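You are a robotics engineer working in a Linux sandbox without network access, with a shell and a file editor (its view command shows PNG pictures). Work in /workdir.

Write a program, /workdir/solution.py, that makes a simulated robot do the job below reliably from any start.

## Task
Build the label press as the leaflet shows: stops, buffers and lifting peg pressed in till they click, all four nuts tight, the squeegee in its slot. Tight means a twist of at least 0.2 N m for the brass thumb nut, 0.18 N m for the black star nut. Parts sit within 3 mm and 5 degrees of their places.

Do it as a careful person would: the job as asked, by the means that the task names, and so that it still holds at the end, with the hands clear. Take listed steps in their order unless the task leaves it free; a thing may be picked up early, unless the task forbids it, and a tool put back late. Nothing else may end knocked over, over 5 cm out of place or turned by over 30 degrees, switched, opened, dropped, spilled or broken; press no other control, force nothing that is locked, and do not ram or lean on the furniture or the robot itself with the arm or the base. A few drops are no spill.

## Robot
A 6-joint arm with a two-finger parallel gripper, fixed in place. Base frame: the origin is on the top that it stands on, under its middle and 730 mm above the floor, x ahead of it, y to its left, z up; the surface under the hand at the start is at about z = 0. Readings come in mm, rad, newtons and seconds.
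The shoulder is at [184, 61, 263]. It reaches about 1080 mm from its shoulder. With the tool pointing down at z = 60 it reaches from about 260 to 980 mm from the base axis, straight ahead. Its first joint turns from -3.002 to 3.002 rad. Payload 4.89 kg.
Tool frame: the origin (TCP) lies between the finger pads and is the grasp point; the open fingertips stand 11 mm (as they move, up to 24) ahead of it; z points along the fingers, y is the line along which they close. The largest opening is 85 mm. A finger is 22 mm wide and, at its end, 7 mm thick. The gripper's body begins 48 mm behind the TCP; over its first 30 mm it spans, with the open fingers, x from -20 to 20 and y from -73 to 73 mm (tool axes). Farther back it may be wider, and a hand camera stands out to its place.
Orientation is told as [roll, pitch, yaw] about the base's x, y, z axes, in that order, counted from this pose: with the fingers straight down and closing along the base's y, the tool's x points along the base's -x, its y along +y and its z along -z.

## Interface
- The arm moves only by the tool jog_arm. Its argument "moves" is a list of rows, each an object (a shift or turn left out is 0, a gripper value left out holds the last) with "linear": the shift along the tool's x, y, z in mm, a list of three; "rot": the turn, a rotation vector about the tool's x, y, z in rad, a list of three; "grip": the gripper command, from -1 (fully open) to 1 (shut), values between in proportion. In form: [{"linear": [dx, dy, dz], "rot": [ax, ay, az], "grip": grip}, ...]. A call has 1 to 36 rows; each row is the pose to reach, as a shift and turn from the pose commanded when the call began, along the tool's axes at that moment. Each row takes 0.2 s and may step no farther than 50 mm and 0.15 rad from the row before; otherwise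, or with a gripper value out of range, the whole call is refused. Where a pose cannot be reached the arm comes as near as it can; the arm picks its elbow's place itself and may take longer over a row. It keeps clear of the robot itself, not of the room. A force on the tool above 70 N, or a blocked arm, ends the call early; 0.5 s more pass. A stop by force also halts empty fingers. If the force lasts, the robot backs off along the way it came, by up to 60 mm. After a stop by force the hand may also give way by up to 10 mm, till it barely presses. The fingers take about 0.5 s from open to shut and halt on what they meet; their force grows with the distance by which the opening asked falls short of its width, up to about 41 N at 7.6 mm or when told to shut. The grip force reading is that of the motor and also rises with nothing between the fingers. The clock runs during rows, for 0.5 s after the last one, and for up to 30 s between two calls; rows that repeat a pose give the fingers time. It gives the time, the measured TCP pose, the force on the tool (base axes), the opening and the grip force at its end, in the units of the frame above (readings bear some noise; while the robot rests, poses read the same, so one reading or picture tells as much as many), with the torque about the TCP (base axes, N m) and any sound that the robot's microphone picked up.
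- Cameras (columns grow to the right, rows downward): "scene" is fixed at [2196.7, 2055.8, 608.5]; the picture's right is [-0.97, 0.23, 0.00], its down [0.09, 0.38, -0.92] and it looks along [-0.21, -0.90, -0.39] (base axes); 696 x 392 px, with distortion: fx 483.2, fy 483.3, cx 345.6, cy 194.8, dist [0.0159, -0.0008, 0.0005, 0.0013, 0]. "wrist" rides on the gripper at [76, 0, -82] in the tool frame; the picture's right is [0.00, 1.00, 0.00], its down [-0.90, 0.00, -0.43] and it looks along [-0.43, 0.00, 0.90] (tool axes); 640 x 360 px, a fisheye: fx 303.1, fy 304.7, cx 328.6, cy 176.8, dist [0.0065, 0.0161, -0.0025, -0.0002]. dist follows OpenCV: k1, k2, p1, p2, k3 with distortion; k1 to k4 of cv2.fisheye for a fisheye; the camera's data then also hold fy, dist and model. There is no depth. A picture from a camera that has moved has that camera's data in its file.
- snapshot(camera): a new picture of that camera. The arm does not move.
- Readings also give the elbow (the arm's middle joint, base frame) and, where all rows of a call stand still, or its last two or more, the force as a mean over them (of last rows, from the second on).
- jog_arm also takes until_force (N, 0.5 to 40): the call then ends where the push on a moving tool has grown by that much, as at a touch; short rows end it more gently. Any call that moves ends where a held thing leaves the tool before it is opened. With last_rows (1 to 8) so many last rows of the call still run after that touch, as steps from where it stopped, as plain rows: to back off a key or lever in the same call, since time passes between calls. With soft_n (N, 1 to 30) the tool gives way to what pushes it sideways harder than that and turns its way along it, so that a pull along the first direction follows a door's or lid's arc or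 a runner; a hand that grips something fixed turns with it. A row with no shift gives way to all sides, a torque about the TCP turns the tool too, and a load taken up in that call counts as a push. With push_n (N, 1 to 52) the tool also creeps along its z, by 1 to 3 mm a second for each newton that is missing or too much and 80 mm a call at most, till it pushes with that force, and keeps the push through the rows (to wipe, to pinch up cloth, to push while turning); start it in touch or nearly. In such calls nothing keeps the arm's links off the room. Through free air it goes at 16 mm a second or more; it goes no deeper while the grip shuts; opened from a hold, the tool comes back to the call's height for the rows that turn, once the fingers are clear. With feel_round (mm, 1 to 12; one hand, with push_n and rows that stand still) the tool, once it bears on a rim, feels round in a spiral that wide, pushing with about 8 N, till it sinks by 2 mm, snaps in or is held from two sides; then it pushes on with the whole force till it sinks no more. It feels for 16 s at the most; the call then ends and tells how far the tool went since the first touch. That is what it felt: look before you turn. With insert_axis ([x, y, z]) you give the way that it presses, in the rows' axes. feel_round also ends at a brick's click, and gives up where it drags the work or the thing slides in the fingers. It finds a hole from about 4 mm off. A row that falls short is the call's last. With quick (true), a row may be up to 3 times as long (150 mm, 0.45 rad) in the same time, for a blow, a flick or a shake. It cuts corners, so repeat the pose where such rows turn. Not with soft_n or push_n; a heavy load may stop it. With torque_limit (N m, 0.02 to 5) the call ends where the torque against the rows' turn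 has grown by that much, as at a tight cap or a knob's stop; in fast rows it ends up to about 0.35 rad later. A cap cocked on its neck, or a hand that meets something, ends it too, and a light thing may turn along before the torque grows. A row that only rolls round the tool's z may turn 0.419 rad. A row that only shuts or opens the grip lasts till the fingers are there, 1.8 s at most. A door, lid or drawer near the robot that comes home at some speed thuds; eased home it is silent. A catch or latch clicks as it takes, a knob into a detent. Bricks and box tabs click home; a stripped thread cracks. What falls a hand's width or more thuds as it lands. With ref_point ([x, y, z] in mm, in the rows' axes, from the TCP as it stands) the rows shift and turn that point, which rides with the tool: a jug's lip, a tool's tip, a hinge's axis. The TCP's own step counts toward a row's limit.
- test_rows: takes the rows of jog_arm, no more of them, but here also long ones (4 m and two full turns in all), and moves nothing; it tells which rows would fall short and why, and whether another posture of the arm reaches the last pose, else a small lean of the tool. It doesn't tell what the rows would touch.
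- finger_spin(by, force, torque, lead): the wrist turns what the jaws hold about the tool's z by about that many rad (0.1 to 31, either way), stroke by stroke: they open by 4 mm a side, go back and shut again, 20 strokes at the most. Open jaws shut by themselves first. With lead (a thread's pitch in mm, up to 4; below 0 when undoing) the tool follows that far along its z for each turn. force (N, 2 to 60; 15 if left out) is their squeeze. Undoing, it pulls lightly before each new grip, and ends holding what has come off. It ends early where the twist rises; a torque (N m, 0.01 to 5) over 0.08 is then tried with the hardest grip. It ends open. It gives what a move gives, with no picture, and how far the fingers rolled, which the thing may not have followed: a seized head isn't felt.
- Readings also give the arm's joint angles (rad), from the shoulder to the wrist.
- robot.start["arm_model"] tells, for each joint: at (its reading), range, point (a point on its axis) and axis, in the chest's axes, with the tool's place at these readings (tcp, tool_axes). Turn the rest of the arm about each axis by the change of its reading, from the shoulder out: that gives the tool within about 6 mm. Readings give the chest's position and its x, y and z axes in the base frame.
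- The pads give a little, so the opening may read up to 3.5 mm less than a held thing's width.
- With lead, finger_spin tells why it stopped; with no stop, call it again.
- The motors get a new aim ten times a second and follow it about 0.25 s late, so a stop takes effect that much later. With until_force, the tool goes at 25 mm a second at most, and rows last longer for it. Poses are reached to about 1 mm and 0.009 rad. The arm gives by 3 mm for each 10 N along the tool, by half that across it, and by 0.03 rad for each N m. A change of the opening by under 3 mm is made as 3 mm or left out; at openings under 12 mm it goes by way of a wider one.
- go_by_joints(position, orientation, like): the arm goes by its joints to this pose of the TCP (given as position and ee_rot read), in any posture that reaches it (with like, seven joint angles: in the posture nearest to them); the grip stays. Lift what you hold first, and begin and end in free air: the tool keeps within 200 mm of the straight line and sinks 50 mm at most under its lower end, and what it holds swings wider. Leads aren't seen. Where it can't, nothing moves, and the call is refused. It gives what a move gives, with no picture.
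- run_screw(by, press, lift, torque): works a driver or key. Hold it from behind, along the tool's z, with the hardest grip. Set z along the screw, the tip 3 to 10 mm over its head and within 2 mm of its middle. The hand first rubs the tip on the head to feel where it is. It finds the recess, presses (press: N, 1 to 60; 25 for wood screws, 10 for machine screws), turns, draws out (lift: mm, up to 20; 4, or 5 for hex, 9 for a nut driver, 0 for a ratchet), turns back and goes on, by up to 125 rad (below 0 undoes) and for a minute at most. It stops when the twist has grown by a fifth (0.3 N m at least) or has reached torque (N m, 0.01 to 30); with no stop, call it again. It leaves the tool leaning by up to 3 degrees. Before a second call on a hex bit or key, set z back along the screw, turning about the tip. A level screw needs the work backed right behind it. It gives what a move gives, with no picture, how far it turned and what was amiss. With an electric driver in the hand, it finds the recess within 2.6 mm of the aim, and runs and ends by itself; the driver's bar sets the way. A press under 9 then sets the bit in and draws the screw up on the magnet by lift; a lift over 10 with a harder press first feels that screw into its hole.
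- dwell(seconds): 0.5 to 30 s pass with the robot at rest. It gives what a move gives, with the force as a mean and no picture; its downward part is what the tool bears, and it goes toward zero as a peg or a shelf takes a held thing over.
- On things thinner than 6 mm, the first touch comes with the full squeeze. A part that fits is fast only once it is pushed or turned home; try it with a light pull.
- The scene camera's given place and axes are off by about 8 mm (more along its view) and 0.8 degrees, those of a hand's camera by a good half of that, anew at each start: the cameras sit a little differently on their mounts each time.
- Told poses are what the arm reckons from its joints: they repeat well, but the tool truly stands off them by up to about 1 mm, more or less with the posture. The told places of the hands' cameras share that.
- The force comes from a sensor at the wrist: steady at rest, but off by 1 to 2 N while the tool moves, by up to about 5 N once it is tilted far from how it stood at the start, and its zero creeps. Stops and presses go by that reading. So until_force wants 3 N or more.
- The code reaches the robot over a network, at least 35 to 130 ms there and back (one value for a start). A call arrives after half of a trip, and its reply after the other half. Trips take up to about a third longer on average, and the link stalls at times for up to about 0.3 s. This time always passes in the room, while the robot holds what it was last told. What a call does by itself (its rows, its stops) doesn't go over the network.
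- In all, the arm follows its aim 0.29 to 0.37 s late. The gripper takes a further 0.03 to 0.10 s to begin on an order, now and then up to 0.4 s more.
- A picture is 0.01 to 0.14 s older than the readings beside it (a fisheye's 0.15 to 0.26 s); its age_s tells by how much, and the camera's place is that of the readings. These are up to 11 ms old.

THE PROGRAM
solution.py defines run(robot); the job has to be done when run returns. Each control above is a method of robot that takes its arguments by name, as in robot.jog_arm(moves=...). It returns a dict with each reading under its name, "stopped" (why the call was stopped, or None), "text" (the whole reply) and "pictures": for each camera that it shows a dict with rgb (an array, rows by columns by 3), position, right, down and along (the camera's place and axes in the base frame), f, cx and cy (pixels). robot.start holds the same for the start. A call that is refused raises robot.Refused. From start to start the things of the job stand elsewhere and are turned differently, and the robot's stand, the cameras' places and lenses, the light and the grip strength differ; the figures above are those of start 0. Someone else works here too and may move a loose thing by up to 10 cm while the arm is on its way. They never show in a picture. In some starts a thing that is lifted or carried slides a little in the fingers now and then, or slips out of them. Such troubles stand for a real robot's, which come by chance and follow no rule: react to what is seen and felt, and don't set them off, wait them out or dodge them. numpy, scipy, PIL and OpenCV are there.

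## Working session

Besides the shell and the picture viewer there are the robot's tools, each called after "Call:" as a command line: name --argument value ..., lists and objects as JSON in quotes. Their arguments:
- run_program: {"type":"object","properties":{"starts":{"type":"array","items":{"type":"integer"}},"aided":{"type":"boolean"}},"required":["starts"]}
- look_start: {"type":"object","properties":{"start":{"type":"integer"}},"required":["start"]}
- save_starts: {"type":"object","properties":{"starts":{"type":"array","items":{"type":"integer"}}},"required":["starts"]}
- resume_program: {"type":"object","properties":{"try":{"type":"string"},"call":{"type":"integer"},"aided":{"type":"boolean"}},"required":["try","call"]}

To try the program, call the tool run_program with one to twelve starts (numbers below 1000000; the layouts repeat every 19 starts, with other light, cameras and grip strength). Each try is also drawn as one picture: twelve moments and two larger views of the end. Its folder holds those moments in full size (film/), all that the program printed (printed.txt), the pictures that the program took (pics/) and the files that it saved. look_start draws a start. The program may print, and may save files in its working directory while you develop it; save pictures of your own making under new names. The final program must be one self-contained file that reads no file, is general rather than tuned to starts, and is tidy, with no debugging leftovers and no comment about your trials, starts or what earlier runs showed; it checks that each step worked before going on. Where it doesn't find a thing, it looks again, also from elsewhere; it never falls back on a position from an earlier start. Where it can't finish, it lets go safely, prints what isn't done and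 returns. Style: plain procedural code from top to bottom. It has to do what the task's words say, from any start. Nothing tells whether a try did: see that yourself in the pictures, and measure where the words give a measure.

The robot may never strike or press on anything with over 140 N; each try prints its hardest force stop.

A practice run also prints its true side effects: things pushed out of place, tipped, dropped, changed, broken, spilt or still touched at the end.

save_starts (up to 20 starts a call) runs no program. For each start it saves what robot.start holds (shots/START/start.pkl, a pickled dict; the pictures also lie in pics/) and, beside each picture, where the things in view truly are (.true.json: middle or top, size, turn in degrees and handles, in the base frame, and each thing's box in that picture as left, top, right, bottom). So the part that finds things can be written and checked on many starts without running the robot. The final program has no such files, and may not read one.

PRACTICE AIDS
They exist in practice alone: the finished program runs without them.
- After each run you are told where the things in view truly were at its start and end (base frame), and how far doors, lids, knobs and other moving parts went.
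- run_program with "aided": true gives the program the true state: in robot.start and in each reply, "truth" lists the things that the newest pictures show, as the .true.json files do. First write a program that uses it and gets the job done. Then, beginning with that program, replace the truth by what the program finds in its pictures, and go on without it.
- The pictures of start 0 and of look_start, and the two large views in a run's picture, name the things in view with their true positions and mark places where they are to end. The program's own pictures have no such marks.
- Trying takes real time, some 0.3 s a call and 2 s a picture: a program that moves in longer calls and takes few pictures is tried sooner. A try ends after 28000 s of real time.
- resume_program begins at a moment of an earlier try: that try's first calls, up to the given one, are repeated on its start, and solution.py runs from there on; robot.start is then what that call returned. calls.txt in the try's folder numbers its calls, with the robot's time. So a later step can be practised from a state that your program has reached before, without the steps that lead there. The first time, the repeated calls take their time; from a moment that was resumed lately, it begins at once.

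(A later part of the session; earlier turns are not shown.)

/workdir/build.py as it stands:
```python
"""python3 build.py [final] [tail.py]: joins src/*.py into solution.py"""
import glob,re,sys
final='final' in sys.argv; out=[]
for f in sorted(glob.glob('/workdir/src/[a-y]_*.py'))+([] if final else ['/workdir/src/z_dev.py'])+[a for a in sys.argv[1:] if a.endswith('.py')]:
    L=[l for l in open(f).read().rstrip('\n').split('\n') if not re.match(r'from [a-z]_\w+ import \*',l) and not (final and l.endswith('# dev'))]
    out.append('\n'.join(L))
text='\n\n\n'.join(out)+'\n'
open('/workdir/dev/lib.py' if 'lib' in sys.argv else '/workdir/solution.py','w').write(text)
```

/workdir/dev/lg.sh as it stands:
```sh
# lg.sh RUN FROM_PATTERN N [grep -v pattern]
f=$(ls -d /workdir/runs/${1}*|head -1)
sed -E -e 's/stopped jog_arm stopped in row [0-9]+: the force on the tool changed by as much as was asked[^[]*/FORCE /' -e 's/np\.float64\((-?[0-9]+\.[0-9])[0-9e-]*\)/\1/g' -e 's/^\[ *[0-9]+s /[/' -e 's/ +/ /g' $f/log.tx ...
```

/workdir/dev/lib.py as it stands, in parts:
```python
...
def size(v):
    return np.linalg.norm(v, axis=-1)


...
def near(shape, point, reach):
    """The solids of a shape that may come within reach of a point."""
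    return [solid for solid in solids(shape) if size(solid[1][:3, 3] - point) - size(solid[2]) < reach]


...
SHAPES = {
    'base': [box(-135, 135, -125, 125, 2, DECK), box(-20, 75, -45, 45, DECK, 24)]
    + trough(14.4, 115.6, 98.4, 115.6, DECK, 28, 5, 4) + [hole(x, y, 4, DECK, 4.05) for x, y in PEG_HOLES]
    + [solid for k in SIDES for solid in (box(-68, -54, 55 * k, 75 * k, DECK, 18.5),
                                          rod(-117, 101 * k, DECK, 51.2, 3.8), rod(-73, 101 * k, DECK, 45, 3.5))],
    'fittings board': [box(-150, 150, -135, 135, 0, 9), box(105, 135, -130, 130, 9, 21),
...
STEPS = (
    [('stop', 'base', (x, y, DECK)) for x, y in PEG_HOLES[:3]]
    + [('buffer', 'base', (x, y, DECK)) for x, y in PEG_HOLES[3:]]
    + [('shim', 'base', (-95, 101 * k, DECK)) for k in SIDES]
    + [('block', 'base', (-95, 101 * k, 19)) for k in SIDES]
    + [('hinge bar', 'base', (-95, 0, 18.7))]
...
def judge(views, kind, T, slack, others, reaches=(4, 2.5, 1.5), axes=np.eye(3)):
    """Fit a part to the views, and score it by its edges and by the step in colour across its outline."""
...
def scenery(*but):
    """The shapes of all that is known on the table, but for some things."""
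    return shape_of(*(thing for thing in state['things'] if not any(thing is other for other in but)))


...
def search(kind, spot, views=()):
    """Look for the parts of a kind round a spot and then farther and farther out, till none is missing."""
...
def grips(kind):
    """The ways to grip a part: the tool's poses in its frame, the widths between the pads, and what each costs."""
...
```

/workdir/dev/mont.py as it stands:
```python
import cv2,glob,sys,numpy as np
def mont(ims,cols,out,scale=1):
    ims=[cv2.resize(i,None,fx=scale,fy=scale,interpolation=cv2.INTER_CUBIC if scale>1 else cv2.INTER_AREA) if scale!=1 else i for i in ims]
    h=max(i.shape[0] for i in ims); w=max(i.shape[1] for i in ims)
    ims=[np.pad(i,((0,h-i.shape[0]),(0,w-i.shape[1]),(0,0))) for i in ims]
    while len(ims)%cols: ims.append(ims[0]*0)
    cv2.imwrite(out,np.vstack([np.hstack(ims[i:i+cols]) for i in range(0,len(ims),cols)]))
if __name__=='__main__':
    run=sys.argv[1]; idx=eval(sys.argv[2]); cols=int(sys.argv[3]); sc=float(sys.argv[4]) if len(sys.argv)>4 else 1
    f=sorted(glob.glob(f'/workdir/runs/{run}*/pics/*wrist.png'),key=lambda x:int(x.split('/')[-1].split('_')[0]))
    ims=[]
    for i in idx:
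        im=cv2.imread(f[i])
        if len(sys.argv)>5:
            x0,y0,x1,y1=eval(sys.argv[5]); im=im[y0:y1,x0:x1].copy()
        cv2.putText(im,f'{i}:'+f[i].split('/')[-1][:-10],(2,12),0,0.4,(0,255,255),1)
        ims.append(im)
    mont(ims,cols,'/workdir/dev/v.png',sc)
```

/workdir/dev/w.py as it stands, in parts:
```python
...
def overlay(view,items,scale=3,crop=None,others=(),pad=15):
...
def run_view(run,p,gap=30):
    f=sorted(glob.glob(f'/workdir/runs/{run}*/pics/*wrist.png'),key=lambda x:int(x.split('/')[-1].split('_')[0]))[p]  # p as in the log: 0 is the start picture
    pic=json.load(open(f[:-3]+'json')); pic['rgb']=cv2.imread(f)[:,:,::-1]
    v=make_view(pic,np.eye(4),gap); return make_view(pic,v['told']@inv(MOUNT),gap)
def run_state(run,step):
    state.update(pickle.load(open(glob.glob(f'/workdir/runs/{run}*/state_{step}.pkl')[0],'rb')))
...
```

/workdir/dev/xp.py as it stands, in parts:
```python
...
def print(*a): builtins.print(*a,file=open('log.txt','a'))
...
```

Call:
run_program --starts '[65,66,67,68,69,70]'

```text
start 65: the program ran to its end; ended at 1798 s after 653 calls; force stops 0; side effects: none; picture: runs/033_start65/film.png
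truly, at the start (base frame, mm): press base middle [391.0, -439.0, 26.0], turned 90.0 degrees; blue shim middle [360.0, -220.0, 20.0], turned 90.0 degrees; white bearing block middle [287.0, -229.0, 16.0], turned -160.0 degrees; keeper plate middle [361.0, -100.0, 21.0], turned 90.0 degrees; blue shim middle [361.0, -160.0, 20.0], turned 90.0 degrees; white bearing block middle [274.0, -74.0, 16.0], turned 180.0 degrees; keeper plate middle [361.0, -40.0, 21.0], turned 90.0 degrees; hinge bar middle [493.0, -756.0, 31.0], turned 100.0 degrees; label screen middle [292.0, -865.0, 18.0], turned -150.0 degrees; orange clamp strip middle [555.0, -774.0, 21.0], turned 94.0 degrees; small squeegee middle [387.0, -660.0, 38.0], turned 59.0 degrees; red lay stop middle [478.0, -153.0, 16.0], turned 67.0 degrees; red lay stop middle [428.0, -190.0, 16.0], turned 115.0 degrees; red lay stop middle [462.0, -64.0, 16.0], turned 108.0 degrees; black buffer middle [466.0, -208.0, 18.0], turned 120.0 degrees; black buffer middle [506.0, -64.0, 23.0], turned 90.0 degrees
truly, at the end (base frame, mm): press base middle [391.0, -438.0, 26.0], turned 90.0 degrees; white bearing block middle [296.0, -336.0, 26.0], turned -91.0 degrees; keeper plate middle [297.0, -336.0, 38.0], turned 90.0 degrees; blue shim middle [297.0, -336.0, 17.0], turned 89.0 degrees; hinge bar middle [313.0, -436.0, 41.0], turned 90.0 degrees; label screen middle [410.0, -437.0, 36.0], turned 90.0 degrees; orange clamp strip middle [326.0, -436.0, 49.0], turned 90.0 degrees; small squeegee middle [387.0, -660.0, 38.0], turned 59.0 degrees; brass thumb nut middle [275.0, -336.0, 50.0], turned -177.0 degrees; black star nut middle [327.0, -391.0, 61.0], turned -131.0 degrees; yellow lifting peg middle [496.0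, -436.0, 57.0], turned 48.0 degrees; fittings board middle [386.0, -130.0, 11.0], turned 90.0 degrees
truly, parts that move: white proof box left lid wing turns from 90 (shut) to 0 (open) degrees: 0 at the start, 0 to 0 on the way, 0 at the end; white proof box left side turns from 90 (shut) to 0 (open) degrees: 0 at the start, 0 to 0 on the way, 0 at the end; white proof box front wall turns from 90 (shut) to 0 (open) degrees: -0 at the start, -0 to -0 on the way, -0 at the end; white proof box lid flap turns from 90 (shut) to 0 (open) degrees: 0 at the start, 0 to 0 on the way, 0 at the end; white proof box lid turns from 90 (shut) to 0 (open) degrees: 0 at the start, 0 to 0 on the way, 0 at the end; white proof box back wall turns from 90 (shut) to 0 (open) degrees: -0 at the start, -0 to -0 on the way, -0 at the end; white proof box left front ear turns from 90 (shut) to 0 (open) degrees: -0 at the start, -0 to -0 on the way, -0 at the end
lifting peg: the lifting peg is not where it was put
Not done: lifting peg, squeegee

start 66: the program ran to its end; ended at 1704 s after 611 calls; force stops 0; side effects: none; picture: runs/033_start66/film.png
truly, at the start (base frame, mm): press base middle [392.0, -439.0, 26.0], turned 90.0 degrees; blue shim middle [366.0, -231.0, 20.0], turned 94.0 degrees; white bearing block middle [277.0, -203.0, 16.0], turned -176.0 degrees; keeper plate middle [357.0, -111.0, 21.0], turned 94.0 degrees; blue shim middle [362.0, -171.0, 20.0], turned 94.0 degrees; white bearing block middle [253.0, -125.0, 16.0], turned 99.0 degrees; keeper plate middle [352.0, -52.0, 21.0], turned 94.0 degrees; hinge bar middle [465.0, -784.0, 31.0], turned 81.0 degrees; label screen middle [265.0, -852.0, 18.0], turned -155.0 degrees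; orange clamp strip middle [555.0, -743.0, 21.0], turned 98.0 degrees; small squeegee middle [320.0, -656.0, 38.0], turned 81.0 degrees; red lay stop middle [512.0, -240.0, 22.0], turned 94.0 degrees; red lay stop middle [277.0, -269.0, 16.0], turned -134.0 degrees; red lay stop middle [465.0, -109.0, 16.0], turned -165.0 degrees; black buffer middle [502.0, -108.0, 23.0], turned 94.0 degrees; black buffer middle [410.0, -6.0, 18.0], turned 151.0 degrees
truly, at the end (base frame, mm): press base middle [392.0, -437.0, 26.0], turned 89.0 degrees; blue shim middle [295.0, -537.0, 17.0], turned 90.0 degrees; white bearing block middle [296.0, -537.0, 26.0], turned 89.0 degrees; keeper plate middle [299.0, -335.0, 38.0], turned 89.0 degrees; blue shim middle [299.0, -335.0, 17.0], turned 88.0 degrees; white bearing block middle [299.0, -335.0, 26.0], turned 89.0 degrees; keeper plate middle [295.0, -536.0, 38.0], turned 89.0 degrees; hinge bar middle [315.0, -435.0, 41.0], turned 89.0 degrees; label screen middle [412.0, -437.0, 36.0], turned 88.0 degrees; orange clamp strip middle [328.0, -435.0, 49.0], turned 89.0 degrees; small squeegee middle [459.0, -331.0, 43.0], turned 89.0 degrees; brass thumb nut middle [274.0, -536.0, 50.0], turned -111.0 degrees; brass thumb nut middle [277.0, -335.0, 50.0], turned 57.0 degrees; black star nut middle [329.0, -391.0, 61.0], turned 123.0 degrees; black star nut middle [328.0, -481.0, 61.0], turned 148.0 degrees; yellow lifting peg middle [496.0, -439.0, 52.0], turned 64.0 degrees
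truly, parts that move: white proof box left lid wing turns from 90 (shut) to 0 (open) degrees: 0 at the start, 0 to 0 on the way, 0 at the end; white proof box lid flap turns from 90 (shut) to 0 (open) degrees: 0 at the start, 0 to 0 on the way, 0 at the end; white proof box lid turns from 90 (shut) to 0 (open) degrees: 0 at the start, 0 to 0 on the way, 0 at the end
lifting peg: the lifting peg does not go in
The press is built.

start 67: the program ran to its end; ended at 1675 s after 607 calls; force stops 0; side effects: none; picture: runs/033_start67/film.png
truly, at the start (base frame, mm): press base middle [442.0, -439.0, 26.0], turned 90.0 degrees; blue shim middle [405.0, -215.0, 20.0], turned 91.0 degrees; white bearing block middle [325.0, -253.0, 16.0], turned -160.0 degrees; keeper plate middle [403.0, -95.0, 21.0], turned 91.0 degrees; blue shim middle [404.0, -155.0, 20.0], turned 91.0 degrees; white bearing block middle [313.0, -42.0, 16.0], turned 13.0 degrees; keeper plate middle [402.0, -35.0, 21.0], turned 91.0 degrees; hinge bar middle [428.0, -700.0, 31.0], turned -8.0 degrees; label screen middle [366.0, -865.0, 18.0], turned -78.0 degrees; orange clamp strip middle [591.0, -707.0, 19.0], turned 96.0 degrees; small squeegee middle [362.0, -634.0, 38.0], turned 90.0 degrees; red lay stop middle [494.0, -250.0, 16.0], turned 164.0 degrees; red lay stop middle [349.0, -187.0, 16.0], turned 161.0 degrees; red lay stop middle [520.0, -154.0, 16.0], turned -88.0 degrees; black buffer middle [520.0, -104.0, 18.0], turned 75.0 degrees; black buffer middle [548.0, -57.0, 23.0], turned 91.0 degrees
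truly, at the end (base frame, mm): press base middle [442.0, -438.0, 26.0], turned 89.0 degrees; white bearing block middle [347.0, -336.0, 26.0], turned -90.0 degrees; keeper plate middle [347.0, -335.0, 38.0], turned 89.0 degrees; blue shim middle [348.0, -336.0, 16.0], turned 90.0 degrees; white bearing block middle [346.0, -538.0, 26.0], turned 90.0 degrees; keeper plate middle [346.0, -537.0, 38.0], turned 89.0 degrees; hinge bar middle [364.0, -438.0, 41.0], turned 90.0 degrees; label screen middle [461.0, -438.0, 36.0], turned 90.0 degrees; orange clamp strip middle [377.0, -438.0, 49.0], turned 90.0 degrees; small squeegee middle [508.0, -331.0, 43.0], turned 90.0 degrees; brass thumb nut middle [326.0, -336.0, 49.0], turned -108.0 degrees; black star nut middle [378.0, -394.0, 61.0], turned -111.0 degrees; black star nut middle [378.0, -484.0, 61.0], turned -77.0 degrees; yellow lifting peg middle [544.0, -438.0, 52.0], turned 56.0 degrees; press leaflet middle [143.0, -437.0, 133.0], turned 78.0 degrees; screen board middle [442.0, -739.0, 12.0], turned 90.0 degrees
truly, parts that move: white proof box left lid wing turns from 90 (shut) to 0 (open) degrees: 0 at the start, 0 to 0 on the way, 0 at the end; white proof box left side turns from 90 (shut) to 0 (open) degrees: 0 at the start, 0 to 0 on the way, 0 at the end; white proof box back wall turns from 90 (shut) to 0 (open) degrees: -0 at the start, -0 to -0 on the way, -0 at the end; white proof box lid turns from 90 (shut) to 0 (open) degrees: 0 at the start, 0 to 0 on the way, 0 at the end; white proof box left front ear turns from 90 (shut) to 0 (open) degrees: -0 at the start, -0 to -0 on the way, -0 at the end; white proof box lid flap turns from 90 (shut) to 0 (open) degrees: 0 at the start, 0 to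 0 on the way, 0 at the end; white proof box right lid wing turns from 90 (shut) to 0 (open) degrees: 0 at the start, 0 to 0 on the way, 0 at the end
The press is built.

start 68: the program ran to its end; ended at 1706 s after 786 calls; force stops 1, the hardest at 70 N; side effects: none; picture: runs/033_start68/film.png
truly, at the start (base frame, mm): press base middle [442.0, -339.0, 26.0], turned 90.0 degrees; blue shim middle [417.0, -129.0, 20.0], turned 90.0 degrees; white bearing block middle [338.0, -83.0, 16.0], turned -139.0 degrees; keeper plate middle [417.0, -9.0, 21.0], turned 90.0 degrees; blue shim middle [417.0, -69.0, 20.0], turned 90.0 degrees; white bearing block middle [333.0, 61.0, 16.0], turned 0.0 degrees; keeper plate middle [417.0, 51.0, 21.0], turned 90.0 degrees; hinge bar middle [525.0, -646.0, 31.0], turned 86.0 degrees; label screen middle [359.0, -731.0, 18.0], turned -88.0 degrees; orange clamp strip middle [622.0, -624.0, 16.0], turned -80.0 degrees; small squeegee middle [335.0, -557.0, 38.0], turned 102.0 degrees; red lay stop middle [562.0, -149.0, 22.0], turned 90.0 degrees; red lay stop middle [562.0, -105.0, 22.0], turned 90.0 degrees; red lay stop middle [562.0, -61.0, 22.0], turned 90.0 degrees; black buffer middle [562.0, -17.0, 23.0], turned 90.0 degrees; black buffer middle [562.0, 27.0, 23.0], turned 90.0 degrees
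truly, at the end (base frame, mm): press base middle [441.0, -337.0, 26.0], turned 89.0 degrees; white bearing block middle [345.0, -436.0, 26.0], turned -91.0 degrees; keeper plate middle [348.0, -234.0, 38.0], turned 89.0 degrees; white bearing block middle [348.0, -235.0, 26.0], turned -91.0 degrees; keeper plate middle [345.0, -436.0, 38.0], turned 89.0 degrees; label screen middle [462.0, -339.0, 36.0], turned 89.0 degrees; orange clamp strip middle [377.0, -337.0, 49.0], turned -91.0 degrees; small squeegee middle [335.0, -557.0, 38.0], turned 102.0 degrees; brass thumb nut middle [322.0, -436.0, 50.0], turned -114.0 degrees; screen board middle [443.0, -641.0, 12.0], turned 86.0 degrees
stop: the stop did not click
star nut: the star nut is not where it was put
Not done: star nut, lifting peg, squeegee

start 69: the program ran to its end; ended at 1760 s after 654 calls; force stops 0; side effects: none; picture: runs/033_start69/film.png
truly, at the start (base frame, mm): press base middle [442.0, -439.0, 26.0], turned 90.0 degrees; blue shim middle [417.0, -229.0, 20.0], turned 90.0 degrees; white bearing block middle [320.0, -155.0, 16.0], turned -73.0 degrees; keeper plate middle [417.0, -109.0, 21.0], turned 90.0 degrees; blue shim middle [417.0, -169.0, 20.0], turned 90.0 degrees; white bearing block middle [329.0, -12.0, 16.0], turned -107.0 degrees; keeper plate middle [417.0, -49.0, 21.0], turned 90.0 degrees; hinge bar middle [548.0, -786.0, 31.0], turned 97.0 degrees; label screen middle [375.0, -816.0, 18.0], turned 97.0 degrees; orange clamp strip middle [624.0, -756.0, 4.0], turned -80.0 degrees; small squeegee middle [392.0, -653.0, 38.0], turned -91.0 degrees; red lay stop middle [526.0, -166.0, 16.0], turned -152.0 degrees; red lay stop middle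 [562.0, -205.0, 22.0], turned 90.0 degrees; red lay stop middle [428.0, -269.0, 16.0], turned -33.0 degrees; black buffer middle [483.0, -176.0, 18.0], turned -149.0 degrees; black buffer middle [538.0, -70.0, 18.0], turned -16.0 degrees
truly, at the end (base frame, mm): press base middle [443.0, -437.0, 26.0], turned 89.0 degrees; blue shim middle [345.0, -536.0, 17.0], turned 89.0 degrees; white bearing block middle [346.0, -537.0, 26.0], turned -91.0 degrees; keeper plate middle [349.0, -334.0, 38.0], turned 89.0 degrees; white bearing block middle [350.0, -335.0, 26.0], turned -91.0 degrees; keeper plate middle [346.0, -536.0, 38.0], turned 89.0 degrees; hinge bar middle [365.0, -435.0, 41.0], turned 89.0 degrees; label screen middle [462.0, -438.0, 36.0], turned 88.0 degrees; orange clamp strip middle [378.0, -436.0, 49.0], turned -92.0 degrees; small squeegee middle [510.0, -331.0, 43.0], turned -91.0 degrees; brass thumb nut middle [324.0, -536.0, 50.0], turned 10.0 degrees; brass thumb nut middle [327.0, -334.0, 50.0], turned 105.0 degrees; black star nut middle [379.0, -390.0, 61.0], turned 131.0 degrees; black star nut middle [378.0, -480.0, 61.0], turned 37.0 degrees; yellow lifting peg middle [546.0, -441.0, 53.0], turned 175.0 degrees; fittings board middle [442.0, -139.0, 11.0], turned 90.0 degrees
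truly, parts that move: white proof box left lid wing turns from 90 (shut) to 0 (open) degrees: 0 at the start, 0 to 0 on the way, 0 at the end; white proof box left side turns from 90 (shut) to 0 (open) degrees: 0 at the start, 0 to 0 on the way, 0 at the end; white proof box left front ear turns from 90 (shut) to 0 (open) degrees: -0 at the start, -0 to -0 on the way, -0 at the end
block: the block does not go in
star nut: the star nut is not where it was
The press is built.

start 70: the program ran to its end; ended at 1458 s after 508 calls; force stops 0; side effects: none; picture: runs/033_start70/film.png
truly, at the start (base frame, mm): press base middle [442.0, -439.0, 26.0], turned 90.0 degrees; blue shim middle [411.0, -227.0, 20.0], turned 89.0 degrees; white bearing block middle [325.0, -190.0, 16.0], turned 179.0 degrees; keeper plate middle [414.0, -107.0, 21.0], turned 89.0 degrees; blue shim middle [413.0, -167.0, 20.0], turned 89.0 degrees; white bearing block middle [328.0, -80.0, 16.0], turned 179.0 degrees; keeper plate middle [415.0, -47.0, 21.0], turned 89.0 degrees; hinge bar middle [522.0, -762.0, 31.0], turned 91.0 degrees; label screen middle [350.0, -839.0, 18.0], turned -57.0 degrees; orange clamp strip middle [589.0, -761.0, 21.0], turned 91.0 degrees; small squeegee middle [381.0, -685.0, 38.0], turned 96.0 degrees; red lay stop middle [526.0, -265.0, 16.0], turned 95.0 degrees; red lay stop middle [557.0, -206.0, 22.0], turned 89.0 degrees; red lay stop middle [475.0, -195.0, 16.0], turned 110.0 degrees; black buffer middle [559.0, -118.0, 23.0], turned 89.0 degrees; black buffer middle [357.0, -12.0, 18.0], turned 103.0 degrees
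truly, at the end (base frame, mm): press base middle [442.0, -438.0, 26.0], turned 89.0 degrees; blue shim middle [345.0, -538.0, 17.0], turned 90.0 degrees; white bearing block middle [346.0, -538.0, 26.0], turned -90.0 degrees; keeper plate middle [348.0, -335.0, 38.0], turned 89.0 degrees; blue shim middle [347.0, -336.0, 17.0], turned 90.0 degrees; white bearing block middle [348.0, -336.0, 26.0], turned 90.0 degrees; keeper plate middle [346.0, -538.0, 38.0], turned 90.0 degrees; hinge bar middle [364.0, -436.0, 41.0], turned 90.0 degrees; label screen middle [462.0, -437.0, 36.0], turned 89.0 degrees; orange clamp strip middle [378.0, -436.0, 49.0], turned 90.0 degrees; small squeegee middle [508.0, -331.0, 43.0], turned 89.0 degrees; brass thumb nut middle [324.0, -538.0, 50.0], turned 62.0 degrees; brass thumb nut middle [326.0, -336.0, 50.0], turned 147.0 degrees; black star nut middle [378.0, -481.0, 61.0], turned 3.0 degrees; black star nut middle [378.0, -391.0, 61.0], turned 60.0 degrees; yellow lifting peg middle [545.0, -438.0, 52.0], turned 49.0 degrees
truly, parts that move: white proof box left lid wing turns from 90 (shut) to 0 (open) degrees: 0 at the start, 0 to 0 on the way, 0 at the end; white proof box lid flap turns from 90 (shut) to 0 (open) degrees: 0 at the start, 0 to 0 on the way, 0 at the end; white proof box left side turns from 90 (shut) to 0 (open) degrees: 0 at the start, 0 to 0 on the way, 0 at the end; white proof box lid turns from 90 (shut) to 0 (open) degrees: 0 at the start, 0 to 0 on the way, 0 at the end
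The press is built.
```

```bash
cd /workdir; echo ==65; bash dev/lg.sh 033_start65 "STEP 18" 60; echo ==68; bash dev/lg.sh 033_start68 "STEP 16" 70
```

```text
==65
[c530 p95] STEP 18 ('lifting peg', 'screen', (84, 0, 18))
[c530 p95] plan lifting peg [506. -20.3 39.1] yaw -0 tilt 0 score 0.67 sh 0.69 ('goal', 0.4, 22.0, -0.0)
[c534 p96] measure lifting peg [-0.24 0.23 -0.01] [-2.17 0.94 -0. ] 0.73 0.75 0.94
[c536 p96] pick short -0.21 [0.6, -0.6, -0.3]
[c537 p96] gap 22.0 22.0 [0.6, -0.5, -0.3]
[c541 p97] refit base [ 0.05 -0.46 -0.53] [ 1.08 -0.24 -3.25] 0.84
[c541 p97] refit star nut [-0.2 -0.39 0. ] [ 0. -0.01 7.21] 0.68
[c541 p97] measure lifting peg [0.55 0.23 0. ] [1.27 0.99 0. ] 0.39 0.43 0.83
[c543 p97] fit_in 0 (0, 0) left 8.96 depth -0.7 [0.6, -0.1, 0.3] [0.02, 0.04, -0.02]
[c544 p97] stopped jog_arm stopped in row 2: it sank and bears again, or is held from two sides; the commanded pose is now the measured one [492.9, -436.9, 81.5] [2.0, 0.5, -0.1]
[c544 p97] felt [-0.93 0.43 4.56] [2.0, 0.5, -0.1]
[c544 p97] press [0. 0. 0.] [ 492.9 -436.9 81.5] False
[c545 p97] press [-1.3 0.8 4.5] [ 493. -436.9 81.5] False
[c546 p97] press [-2.5 2. 9.1] [ 493. -437. 81.5] False
[c547 p97] press [-1.4 1.4 12.2] [ 492.9 -436.9 81.1] False
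[c548 p97] press [-2. 2. 15.2] [ 493.2 -437. 80.6] False
[c549 p97] press [-2.5 2.7 19. ] [ 493.3 -436.8 79.9] False
[c553 p98] refit base [-0.02 -0.2 -0.06] [ 0.6 0.32 -0.1 ] 0.83
[c553 p98] refit star nut [-0.4 0.64 0. ] [-0. -0. -3.31] 0.71
[c553 p98] measure lifting peg [0.64 0.34 1.43] [-7.5 13.7 -0. ] 0.09 0.14 0.39
[c553 p98] MISHAP the lifting peg is not where it was put
[c558 p100] refit base [-0.38 0.09 -0.05] [ 0.26 -0.35 0.33] 0.89
[c558 p100] refit star nut [0.3 0.55 0. ] [-0. -0. -1.81] 0.81
[c562 p102] measure lifting peg [-0.04 0.77 -0.27] [-14.96 12.58 0.17] 0.21 0.38 0.29
[c562 p102] search lifting peg [ 494.02 -437.74] 56.0 []
[c570 p106] search lifting peg [ 494.02 -437.74] 161.0 []
[c578 p110] search lifting peg [ 479.02 -437.01] 151.0 []
[c586 p114] search lifting peg [ 269.02 -436.83] 151.0 []
[c594 p118] search lifting peg [ 478.82 -677.01] 151.0 []
[c602 p122] search lifting peg [ 479.22 -197.01] 151.0 []
[c610 p126] search lifting peg [ 268.82 -676.83] 151.0 []
[c618 p130] search lifting peg [ 269.22 -196.83] 151.0 []
[c627 p134] search lifting peg [ 478.62 -917.01] 151.0 []
[c635 p138] search lifting peg [479.42 42.99] 151.0 []
[c643 p142] search lifting peg [ 268.62 -916.83] 151.0 []
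[c651 p146] search lifting peg [269.42 43.17] 151.0 []
[c653 p146] final base [0. 0. 0.]
[c653 p146] final shim [ -94.65 -101. 14. ]
[c653 p146] final shim [-94.89 101.45 14. ]
[c653 p146] final stop [-27.91 -24.76 14. ]
[c653 p146] final stop [-27.86 24.87 14. ]
[c653 p146] final stop [ 29.95 -52.82 14. ]
[c653 p146] final thumb nut [-117.12 -101.08 42.18]
[c653 p146] final thumb nut [-116.87 100.92 41.79]
[c653 p146] final buffer [103.85 -60.49 14. ]
[c653 p146] final star nut [-64.53 -43.42 53.24]
[c653 p146] final star nut [-64.91 46.51 53.48]
[c653 p146] final buffer [103.91 60.24 14. ]
[c653 p146] final block [ -95.37 -101.2 19. ]
[c653 p146] final keeper [ -95.17 -101.07 33.8 ]
[c653 p146] final keeper [-94.84 101.02 33.8 ]
[c653 p146] final block [-95.62 100.89 19. ]
[c653 p146] final screen [19.42 0.57 26.24]
[c653 p146] final strip [-64.15 1.72 44.58]
[c653 p146] final hinge bar [-95.87 1.87 18.71]
[c653 p146] END 18
==68
[c401 p78] STEP 16 ('star nut', 'hinge bar', (31, -45, 34))
[c401 p78] plan star nut [499. -8.5 20. ] yaw 0 tilt 0 score 0.87 sh 0.91 ('goal', 0.5, 25.2, -0.0)
[c405 p79] measure star nut [0.06 0.01 0.02] [-0.37 0.83 0.01] 0.63 0.85 0.55
[c407 p79] pick short -0.49 [-0.4, -0.6, -0.3]
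[c408 p79] gap 25.2 25.2 [-0.3, -0.8, 0.2]
[c411 p80] refit base [0.38 0.02 0.43] [ 0.36 -0.3 -2.42] 0.84
[c411 p80] refit screen [-0.08 -0.32 -0. ] [0. 0.01 2.78] 0.8
[c411 p80] measure star nut [ 1.05 -0.73 0.05] [ 0.79 1.01 -0. ] 0.68 0.71 0.92
[c413 p80] fit_in 0 (0, 0) left 8.86 depth 6.5 [0.1, -2.8, 4.0] [0.0, -0.06, 0.02]
[c415 p81] refit base [ 0.02 0.05 -0.24] [-0.33 -0.42 -0.8 ] 0.85
[c415 p81] refit screen [-0.06 0.29 -0. ] [-0. 0.01 -0.58] 0.79
[c415 p81] measure star nut [-0.7 1.06 -0.03] [-0.26 0.12 -0. ] 0.74 0.8 0.85
[c417 p81] fit_in 1 (0, 0) left 8.49 depth 6.5 [-0.3, -0.4, -0.2] [0.02, -0.05, 0.02]
[c420 p81] fit_in 2 [1. 0.] left 6.39 depth 6.5 [-0.3, -1.0, 0.3] [0.03, 0.02, 0.06]
[c421 p81] spin -4.0 None
[c422 p81] spin -6.8 None
[c423 p81] stopped finger_spin the twist at the wrist rose to the torque asked for [376.6, -380.7, 76.9] [-0.7, -0.6, -0.3]
[c423 p81] spin -7.8 the twist at the wrist rose to the torque asked for
[c426 p82] refit base [ 0.01 -0.13 0.08] [-0.03 0.11 -0.16] 0.85
[c426 p82] refit screen [-0.81 -0.82 -0. ] [0. 0.01 2.03] 0.85
[c426 p82] measure star nut [ 0.34 -0.28 1.36] [9.25 6.46 0.04] 0.78 0.86 0.83
[c426 p82] STEP 17 ('star nut', 'hinge bar', (31, 45, 34))
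[c426 p82] plan star nut [477.9 58.6 20. ] yaw -0 tilt 0 score 0.83 sh 0.90 ('goal', 0.5, 25.2, -0.0)
[c430 p83] measure star nut [ 0.1 -0.03 -0. ] [-0.54 1.03 -0. ] 0.63 0.79 0.64
[c432 p83] pick short 0.23 [-0.6, -0.5, 0.3]
[c433 p83] gap 25.7 25.2 [-0.6, -0.7, 0.5]
[c436 p84] refit base [-0.37 0.06 -0.16] [ 0.61 -0.36 2.76] 0.82
[c436 p84] refit star nut [ 0.27 0.08 -0. ] [-0. -0. -1.82] 0.7
[c436 p84] measure star nut [ 1.58 -1. 0.04] [ 1.91 2.77 -0. ] 0.39 0.41 0.93
[c438 p84] fit_in 0 (0, 0) left 7.09 depth 6.5 [-0.7, -0.9, 0.3] [0.11, -0.1, 0.04]
[c439 p84] stopped finger_spin the grip shut on nothing [376.6, -287.1, 86.4] [-0.6, -0.8, 0.4]
[c439 p84] spin -1.2 the grip shut on nothing
[c442 p85] refit base [ 0.31 0.11 -0.05] [-0.19 -0.23 -0.5 ] 0.81
[c442 p85] refit star nut [-0.18 -0.49 -0. ] [-0. -0. -0.4] 0.73
[c442 p85] measure star nut [-0.02 -0.03 -0.37] [ 0.47 -0.96 0.01] 0.0 0.24 0.0
[c442 p85] MISHAP the star nut is not where it was put
[c447 p87] refit base [-0.4 -0.76 -0.28] [ 0.07 0.6 -1.69] 0.84
[c447 p87] refit star nut [ 0.34 0.79 -0. ] [0. 0. 2.26] 0.84
[c451 p89] measure star nut [-0.71 0.83 0.87] [-7.67 -7.62 -0.01] 0.0 0.22 0
[c451 p89] search star nut [ 377.15 -289.72] 57.6 []
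[c459 p93] search star nut [ 377.15 -289.72] 162.6 ['star nut [ 266.2 -226.7 13.6] yaw 81 tilt 90 score 0.42 sh 0.71']
[c459 p93] plan star nut [ 266.2 -226.7 13.6] yaw 81 tilt 90 score 0.42 sh 0.71 None
[c463 p93] nudge [12. 0. 0.] [-1.1, -1.5, 0.2] [ 272.3 -229. 48.5]
[c464 p93] nudged [-0.2, -3.5, 10.1] [ 284.1 -230. 47.2]
[c470 p95] search star nut [ 278.19 -226.68] 57.6 ['star nut [ 275.9 -227. 12.6] yaw -93 tilt 90 score 0.46 sh 0.79']
[c470 p95] plan star nut [ 275.9 -227. 12.6] yaw -93 tilt 90 score 0.46 sh 0.79 None
[c474 p95] nudge [11.09 4.59 0. ] [-1.2, -1.0, -0.4] [ 282. -229. 49.6]
[c475 p95] nudged [-0.5, -2.4, 8.4] [ 292.3 -225.6 49.5]
[c481 p97] search star nut [ 286.97 -222.4 ] 57.6 []
[c489 p101] search star nut [ 286.97 -222.4 ] 162.6 []
[c497 p105] search star nut [ 319.91 -336.87] 152.6 []
[c505 p109] search star nut [319.89 -96.87] 152.6 []
[c513 p113] search star nut [ 529.91 -336.85] 152.6 []
[c521 p117] search star nut [529.89 -96.85] 152.6 []
[c529 p121] search star nut [ 319.94 -576.87] 152.6 []
[c537 p125] search star nut [319.87 143.13] 152.6 []
[c545 p129] search star nut [ 529.94 -576.85] 152.6 []
[c553 p133] search star nut [529.87 143.15] 152.6 []
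[c561 p137] search star nut [ 319.96 -816.87] 152.6 []
[c570 p141] search star nut [ 529.96 -816.85] 152.6 []
[c575 p143] refit base [-0.27 0.02 0.25] [-0.21 -0.28 0.29] 0.77
[c575 p143] refit star nut [-0.09 -0.13 -0. ] [0. 0. 0.95] 0.73
[c579 p145] measure star nut [ 0.54 -0.38 -0.26] [-12.06 1.63 10.47] 0.1 0.26 0.14
[c579 p145] search star nut [ 275.88 -226.99] 57.6 []
[c587 p149] search star nut [ 275.88 -226.99] 162.6 ['star nut [ 360.7 -295.1 39.6] yaw 0 tilt 90 score 0.33 sh 0.63']
[c587 p149] plan star nut [ 360.7 -295.1 39.6] yaw 0 tilt 90 score 0.33 sh 0.63 None
[c591 p149] nudge [ -0. -22. 0.] [-0.4, -0.3, 1.9] [ 355.4 -296.6 74.5]
[c592 p149] nudged [-1.5, 4.0, 7.1] [ 355. -317.7 74.1]
[c597 p151] search star nut [ 360.73 -317.14] 57.6 []
[c605 p155] search star nut [ 360.73 -317.14] 162.6 []
```

```bash
cd /workdir; cat dev/pics.py; python3 dev/pics.py "[('033_start68',84),('033_start68',85),('033_start68',90),('033_start68',94),('033_start68',96),('033_start68',97)]" 2 1
```

```text
import cv2,glob,sys
sys.path.insert(0,'/workdir/dev')
from mont import mont
# pics.py "[(run,p),...]" cols scale [crop]
ims=[]
for run,p in eval(sys.argv[1]):
    f=sorted(glob.glob(f'/workdir/runs/{run}*/pics/*wrist.png'),key=lambda x:int(x.split('/')[-1].split('_')[0]))
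    im=cv2.imread(f[p])
    if len(sys.argv)>4: x0,y0,x1,y1=eval(sys.argv[4]); im=im[y0:y1,x0:x1].copy()
    im=cv2.resize(im,None,fx=float(sys.argv[3]),fy=float(sys.argv[3]),interpolation=cv2.INTER_CUBIC)
    cv2.putText(im,f'{run} {p}',(2,12),0,0.4,(0,255,255),1); ims.append(im)
mont(ims,int(sys.argv[2]),'/workdir/dev/v.png')
```

View /workdir/dev/v.png

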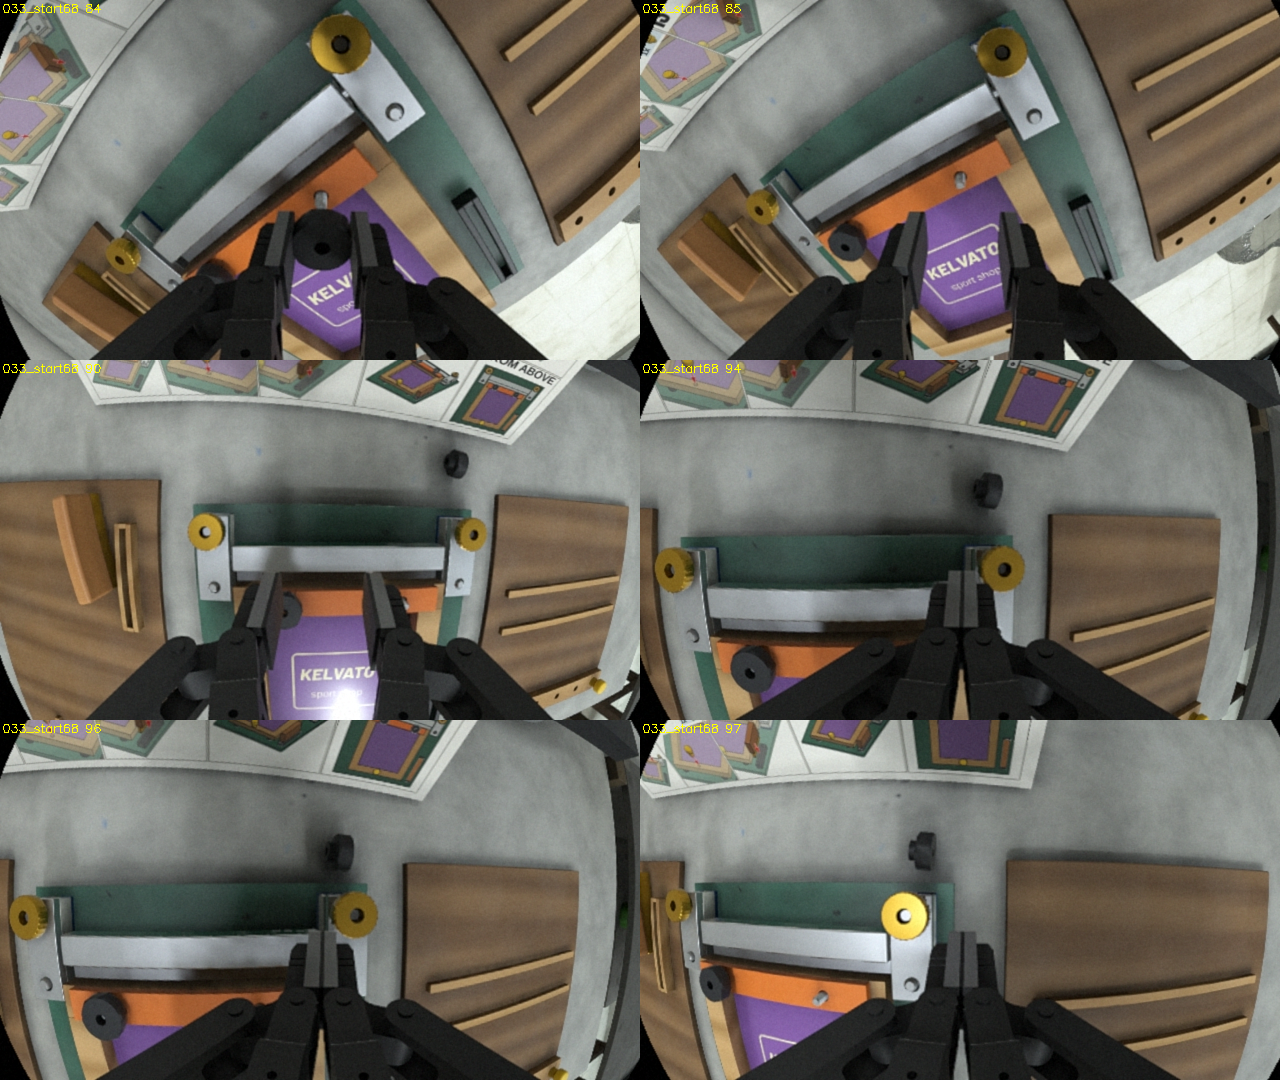

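```bash
cd /workdir; python3 - <<'E'
import glob,re
for f in sorted(glob.glob('runs/03[23]_*/log.txt')):
    L=open(f).read().split('\n'); step=None; out=[]
    for i,l in enumerate(L):
        m=re.search(r"STEP (\d+) \('([a-z ]+)'",l)
        if m: step=m.group(2)
        if step and 'nut' in step:
            if 'fit_in' in l:
                m=re.search(r'fit_in (\d+).*left ([\d.]+) depth [\d.]+ (\[.*?\])',l); 
                ms=re.search(r'measure .* nut (\[.*?\]) \[.*\] ([\d.]+) ([\d.]+)',L[i-1]+L[i-2])
                out.append(f"{step[:2]}{m.group(1)}:{float(m.group(2)):.1f}{'F' if 'stopped' in L[i-1] else ''}"+(f"(s{ms.group(3)})" if ms else ''))
            if ' spin ' in l and 'None' not in l and 'stopped' not in l: out.append('spin'+l.split('spin')[1][:6]+' |')
    print(f[5:16],' '.join(out))
E
python3 dev/pics.py "[('033_start68',80),('033_start68',81),('033_start68',84)]" 3 4 "(270,170,380,290)"
```

```text
032_start57 
032_start58 th0:7.2F(s0.84) spin -8.7  | th0:7.4F(s0.83) spin -9.6  | st0:6.7(s0.8) spin -8.5  | st0:6.2(s0.84) spin -7.0  |
032_start59 th0:7.5F(s0.9) spin -10.3 | th0:7.0(s0.84) spin -7.4  | st0:5.4(s0.83) spin -6.9  | st0:5.9(s0.77) spin -4.5  |
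032_start60 
032_start61 th0:7.2F(s0.84) spin -9.5  | th0:8.3F(s0.81) spin -9.5  | st0:6.5(s0.78) spin -7.2  | st0:6.2F(s0.8) spin -5.9  |
032_start62 th0:7.1F(s0.92) spin -8.9  | th0:7.6F(s0.86) spin -9.9  | st0:6.7(s0.77) spin -6.5  | st0:6.6(s0.81) spin -7.4  |
032_start63 th0:7.0F(s0.85) spin -10.5 | th0:7.6F(s0.77) spin -8.2  | st0:5.6(s0.77) spin -6.9  | st0:7.1(s0.75) spin -8.0  |
033_start65 th0:7.3F(s0.77) spin -7.4  | th0:7.7F(s0.75) spin -9.6  | st0:6.5(s0.73) spin -6.9  | st0:5.6(s0.82) spin -7.6  |
033_start66 th0:7.2F(s0.8) spin -7.8  | th0:7.4F(s0.86) spin -9.5  | st0:5.9(s0.77) spin -6.6  | st0:10.2F(s0.8) st1:6.0(s0.82) spin -6.7  |
033_start67 th0:7.0F(s0.79) spin -10.5 | th0:7.6F(s0.81) spin -8.3  | st0:6.2(s0.75) spin -5.7  | st0:9.8F(s0.75) st1:10.0F(s0.8) st2:9.8F st3:9.9F st4:10.1F st5:9.9F st6:6.0 spin -6.2  |
033_start68 th0:7.6F(s0.76) spin -8.4  | th0:7.1F(s0.81) spin -8.8  | st0:8.9(s0.71) st1:8.5F(s0.8) st2:6.4 spin -7.8  | st0:7.1F(s0.41) spin -1.2  |
033_start69 th0:7.1F(s0.89) spin -8.5  | th0:7.8F(s0.84) spin -10.5 | st0:6.3(s0.71) spin -5.7  | st0:6.1F(s0.83) spin -7.8  |
033_start70 th0:7.3F(s0.84) spin -6.3  | th0:7.5F(s0.87) spin -8.1  | st0:6.0(s0.75) spin -7.1  | st0:6.6(s0.84) spin -7.8  |
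```

View /workdir/dev/v.png

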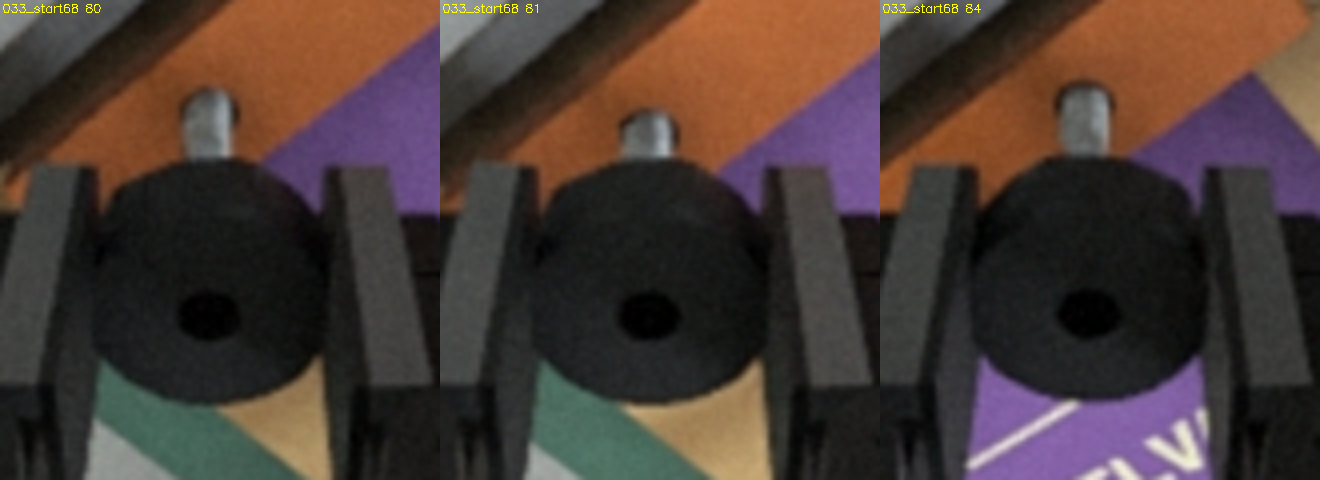

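```bash
cd /workdir; cat > dev/q14.py <<'E'
from w import *
import re
ims=[]
for d in sorted(glob.glob('/workdir/runs/03[23]_*')):
    run=d.split('/')[-1]; L=open(d+'/log.txt').read().split('\n')
    for step in (12,13,16,17):
        if not glob.glob(f'{d}/state_{step}.pkl'): continue
        i=[k for k,l in enumerate(L) if f'STEP {step} ' in l][0]
        j=[k for k in range(i,len(L)) if 'fit_in 0' in L[k]]
        if not j or any('MISHAP' in l for l in L[i:j[0]]): continue
        p=int(re.search(r' p(\d+)\]',L[j[0]]).group(1)); gap=float([l for l in L[i:j[0]] if ' gap ' in l][-1].split('gap')[1].split()[0])
        run_state(run,step); kind=STEPS[step][0]
        v=run_view(run,p,gap); G,w,c=grips(kind); c=c.copy(); c[(G[:,2,2]>-0.999)|(size(G[:,:2,3])>0.1)]=np.inf
        g=G[c.argmin()]; T=v['tool']@inv(g); axes=v['tool'][:3,:3]
        out=[]
        for slack,reaches in (((1,1,0.15,0.006,0.01,0.006),(4,2.5,1.5)),((0.3,0.3,0.15,0.006,0.01,0.006),(3,2,1.5))):
            s=judge([v],kind,T,slack,near(scenery(),T[:3,3],160),reaches,axes)
            out.append(f"{(axes.T@(s['pose']-T)[:3,3]).round(2)} sh {s['share']:.2f}")
        print(run,step,gap,g[:3,3],*out)
        if step>15 and run[-2:] in ('68','67','66'): ims.append(overlay(v,[(SHAPES[kind],T)],4,1))
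mont(ims,3,'/workdir/dev/v.png')
E
cd dev; python3 q14.py
```

```text
032_start58 12 25.5 [-0.    0.   29.86] [-0.   0.2 -0. ] sh 0.86 [ 0.02  0.02 -0.  ] sh 0.78
032_start58 13 26.0 [-0.    0.   29.86] [-1.47  0.2  -0.03] sh 0.64 [-0.21 -0.02 -0.04] sh 0.21
032_start58 16 25.5 [-0.    0.   29.87] [-1.66  0.08 -0.03] sh 0.50 [-0.05  0.01 -0.01] sh 0.14
032_start58 17 25.5 [-0.    0.   29.87] [-0.56 -0.49 -0.01] sh 0.09 [ 0.01 -0.    0.  ] sh 0.03
032_start59 12 25.8 [-0.    0.   29.86] [-1.74  0.25 -0.04] sh 0.82 [-0.43  0.16 -0.07] sh 0.15
032_start59 13 25.8 [-0.    0.   29.86] [-0.36  0.18 -0.01] sh 0.85 [-0.23  0.12 -0.05] sh 0.83
032_start59 16 25.8 [-0.    0.   29.87] [-2.15  0.43 -0.03] sh 0.43 [-0.03 -0.01 -0.  ] sh 0.11
032_start59 17 25.1 [-0.    0.   29.87] [-0.05  0.06  0.01] sh 0.80 [-0.03  0.05  0.  ] sh 0.81
032_start61 12 26.0 [-0.    0.   29.86] [0.15 0.08 0.  ] sh 0.82 [0.07 0.02 0.02] sh 0.83
032_start61 13 26.0 [-0.    0.   29.86] [0.44 0.15 0.01] sh 0.85 [0.24 0.09 0.04] sh 0.77
032_start61 16 26.0 [-0.    0.   29.87] [-1.35  0.32 -0.03] sh 0.59 [-0.35 -0.09 -0.06] sh 0.20
032_start61 17 26.0 [-0.    0.   29.87] [-1.1   0.28 -0.03] sh 0.75 [-0.43  0.07 -0.07] sh 0.41
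032_start62 12 26.1 [-0.    0.   29.86] [-1.3  -0.02 -0.03] sh 0.84 [-0.53  0.01 -0.09] sh 0.43
032_start62 13 25.5 [-0.    0.   29.86] [1.14 0.18 0.02] sh 0.91 [0.43 0.04 0.07] sh 0.46
032_start62 16 26.1 [-0.    0.   29.87] [0.67 0.08 0.01] sh 0.80 [0.38 0.06 0.06] sh 0.77
032_start63 12 25.2 [-0.    0.   29.86] [-1.29  0.2  -0.03] sh 0.61 [-0.34  0.06 -0.06] sh 0.33
032_start63 13 25.5 [-0.    0.   29.86] [-1.44  0.25 -0.03] sh 0.61 [-0.14 -0.1  -0.02] sh 0.16
032_start63 16 25.9 [-0.    0.   29.87] [0.8  0.15 0.02] sh 0.80 [0.42 0.02 0.08] sh 0.74
033_start65 12 26.0 [-0.    0.   29.86] [0.   0.72 0.  ] sh 0.79 [-0.02  0.26  0.  ] sh 0.72
033_start65 13 25.6 [-0.    0.   29.86] [0.59 0.75 0.01] sh 0.73 [0.23 0.21 0.04] sh 0.49
033_start65 16 26.0 [-0.    0.   29.87] [-1.53  0.37 -0.03] sh 0.59 [-0.04 -0.07 -0.01] sh 0.11
033_start65 17 25.2 [-0.    0.   29.87] [-1.24  0.44 -0.03] sh 0.68 [-0.4   0.   -0.07] sh 0.19
033_start66 12 25.3 [-0.    0.   29.86] [-0.36  0.39  0.  ] sh 0.87 [-0.22  0.22 -0.04] sh 0.89
033_start66 13 25.5 [-0.    0.   29.86] [0.21 0.33 0.01] sh 0.83 [0.1  0.24 0.03] sh 0.79
033_start66 16 25.3 [-0.    0.   29.87] [0.4  0.34 0.02] sh 0.80 [0.25 0.25 0.05] sh 0.79
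033_start66 17 26.0 [-0.    0.   29.87] [-0.66  0.41  0.  ] sh 0.86 [-0.36  0.19 -0.07] sh 0.69
033_start67 12 26.0 [-0.    0.   29.86] [-1.69  0.05 -0.03] sh 0.65 [-0.07 -0.03 -0.01] sh 0.18
033_start67 13 25.3 [-0.    0.   29.86] [ 0.24 -0.04  0.01] sh 0.71 [ 0.12 -0.03  0.02] sh 0.74
033_start67 16 26.0 [-0.    0.   29.87] [-0.88  0.01 -0.03] sh 0.64 [-0.46 -0.01 -0.08] sh 0.51
033_start67 17 26.0 [-0.    0.   29.87] [ 0.59 -0.07  0.02] sh 0.75 [ 0.33 -0.05  0.06] sh 0.73
033_start68 12 26.0 [-0.    0.   29.86] [-0.84  0.35 -0.02] sh 0.81 [-0.43  0.15 -0.08] sh 0.61
033_start68 13 26.0 [-0.    0.   29.86] [-0.92 -0.73 -0.01] sh 0.21 [0.01 0.04 0.  ] sh 0.09
033_start68 16 25.2 [-0.    0.   29.87] [ 0.73 -0.25  0.01] sh 0.07 [0.03 0.   0.01] sh 0.04
033_start68 17 25.7 [-0.    0.   29.87] [ 0.13 -1.06  0.  ] sh 0.12 [-0. -0. -0.] sh 0.07
033_start69 12 25.2 [-0.    0.   29.86] [0.49 0.29 0.02] sh 0.87 [0.26 0.15 0.05] sh 0.86
033_start69 13 25.7 [-0.    0.   29.86] [-1.24  0.33 -0.04] sh 0.82 [-0.39  0.16 -0.07] sh 0.41
033_start69 17 25.9 [-0.    0.   29.87] [0.31 0.38 0.01] sh 0.83 [0.19 0.16 0.04] sh 0.75
033_start70 12 25.6 [-0.    0.   29.86] [-1.81  0.31 -0.04] sh 0.62 [-0.09  0.04 -0.02] sh 0.11
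033_start70 13 26.0 [-0.    0.   29.86] [0.   0.18 0.01] sh 0.88 [0.03 0.05 0.01] sh 0.80
033_start70 16 26.0 [-0.    0.   29.87] [ 2.15 -0.08  0.03] sh 0.22 [ 0.03 -0.    0.01] sh 0.04
033_start70 17 25.2 [-0.    0.   29.87] [0.28 0.14 0.01] sh 0.84 [0.13 0.05 0.02] sh 0.84
```

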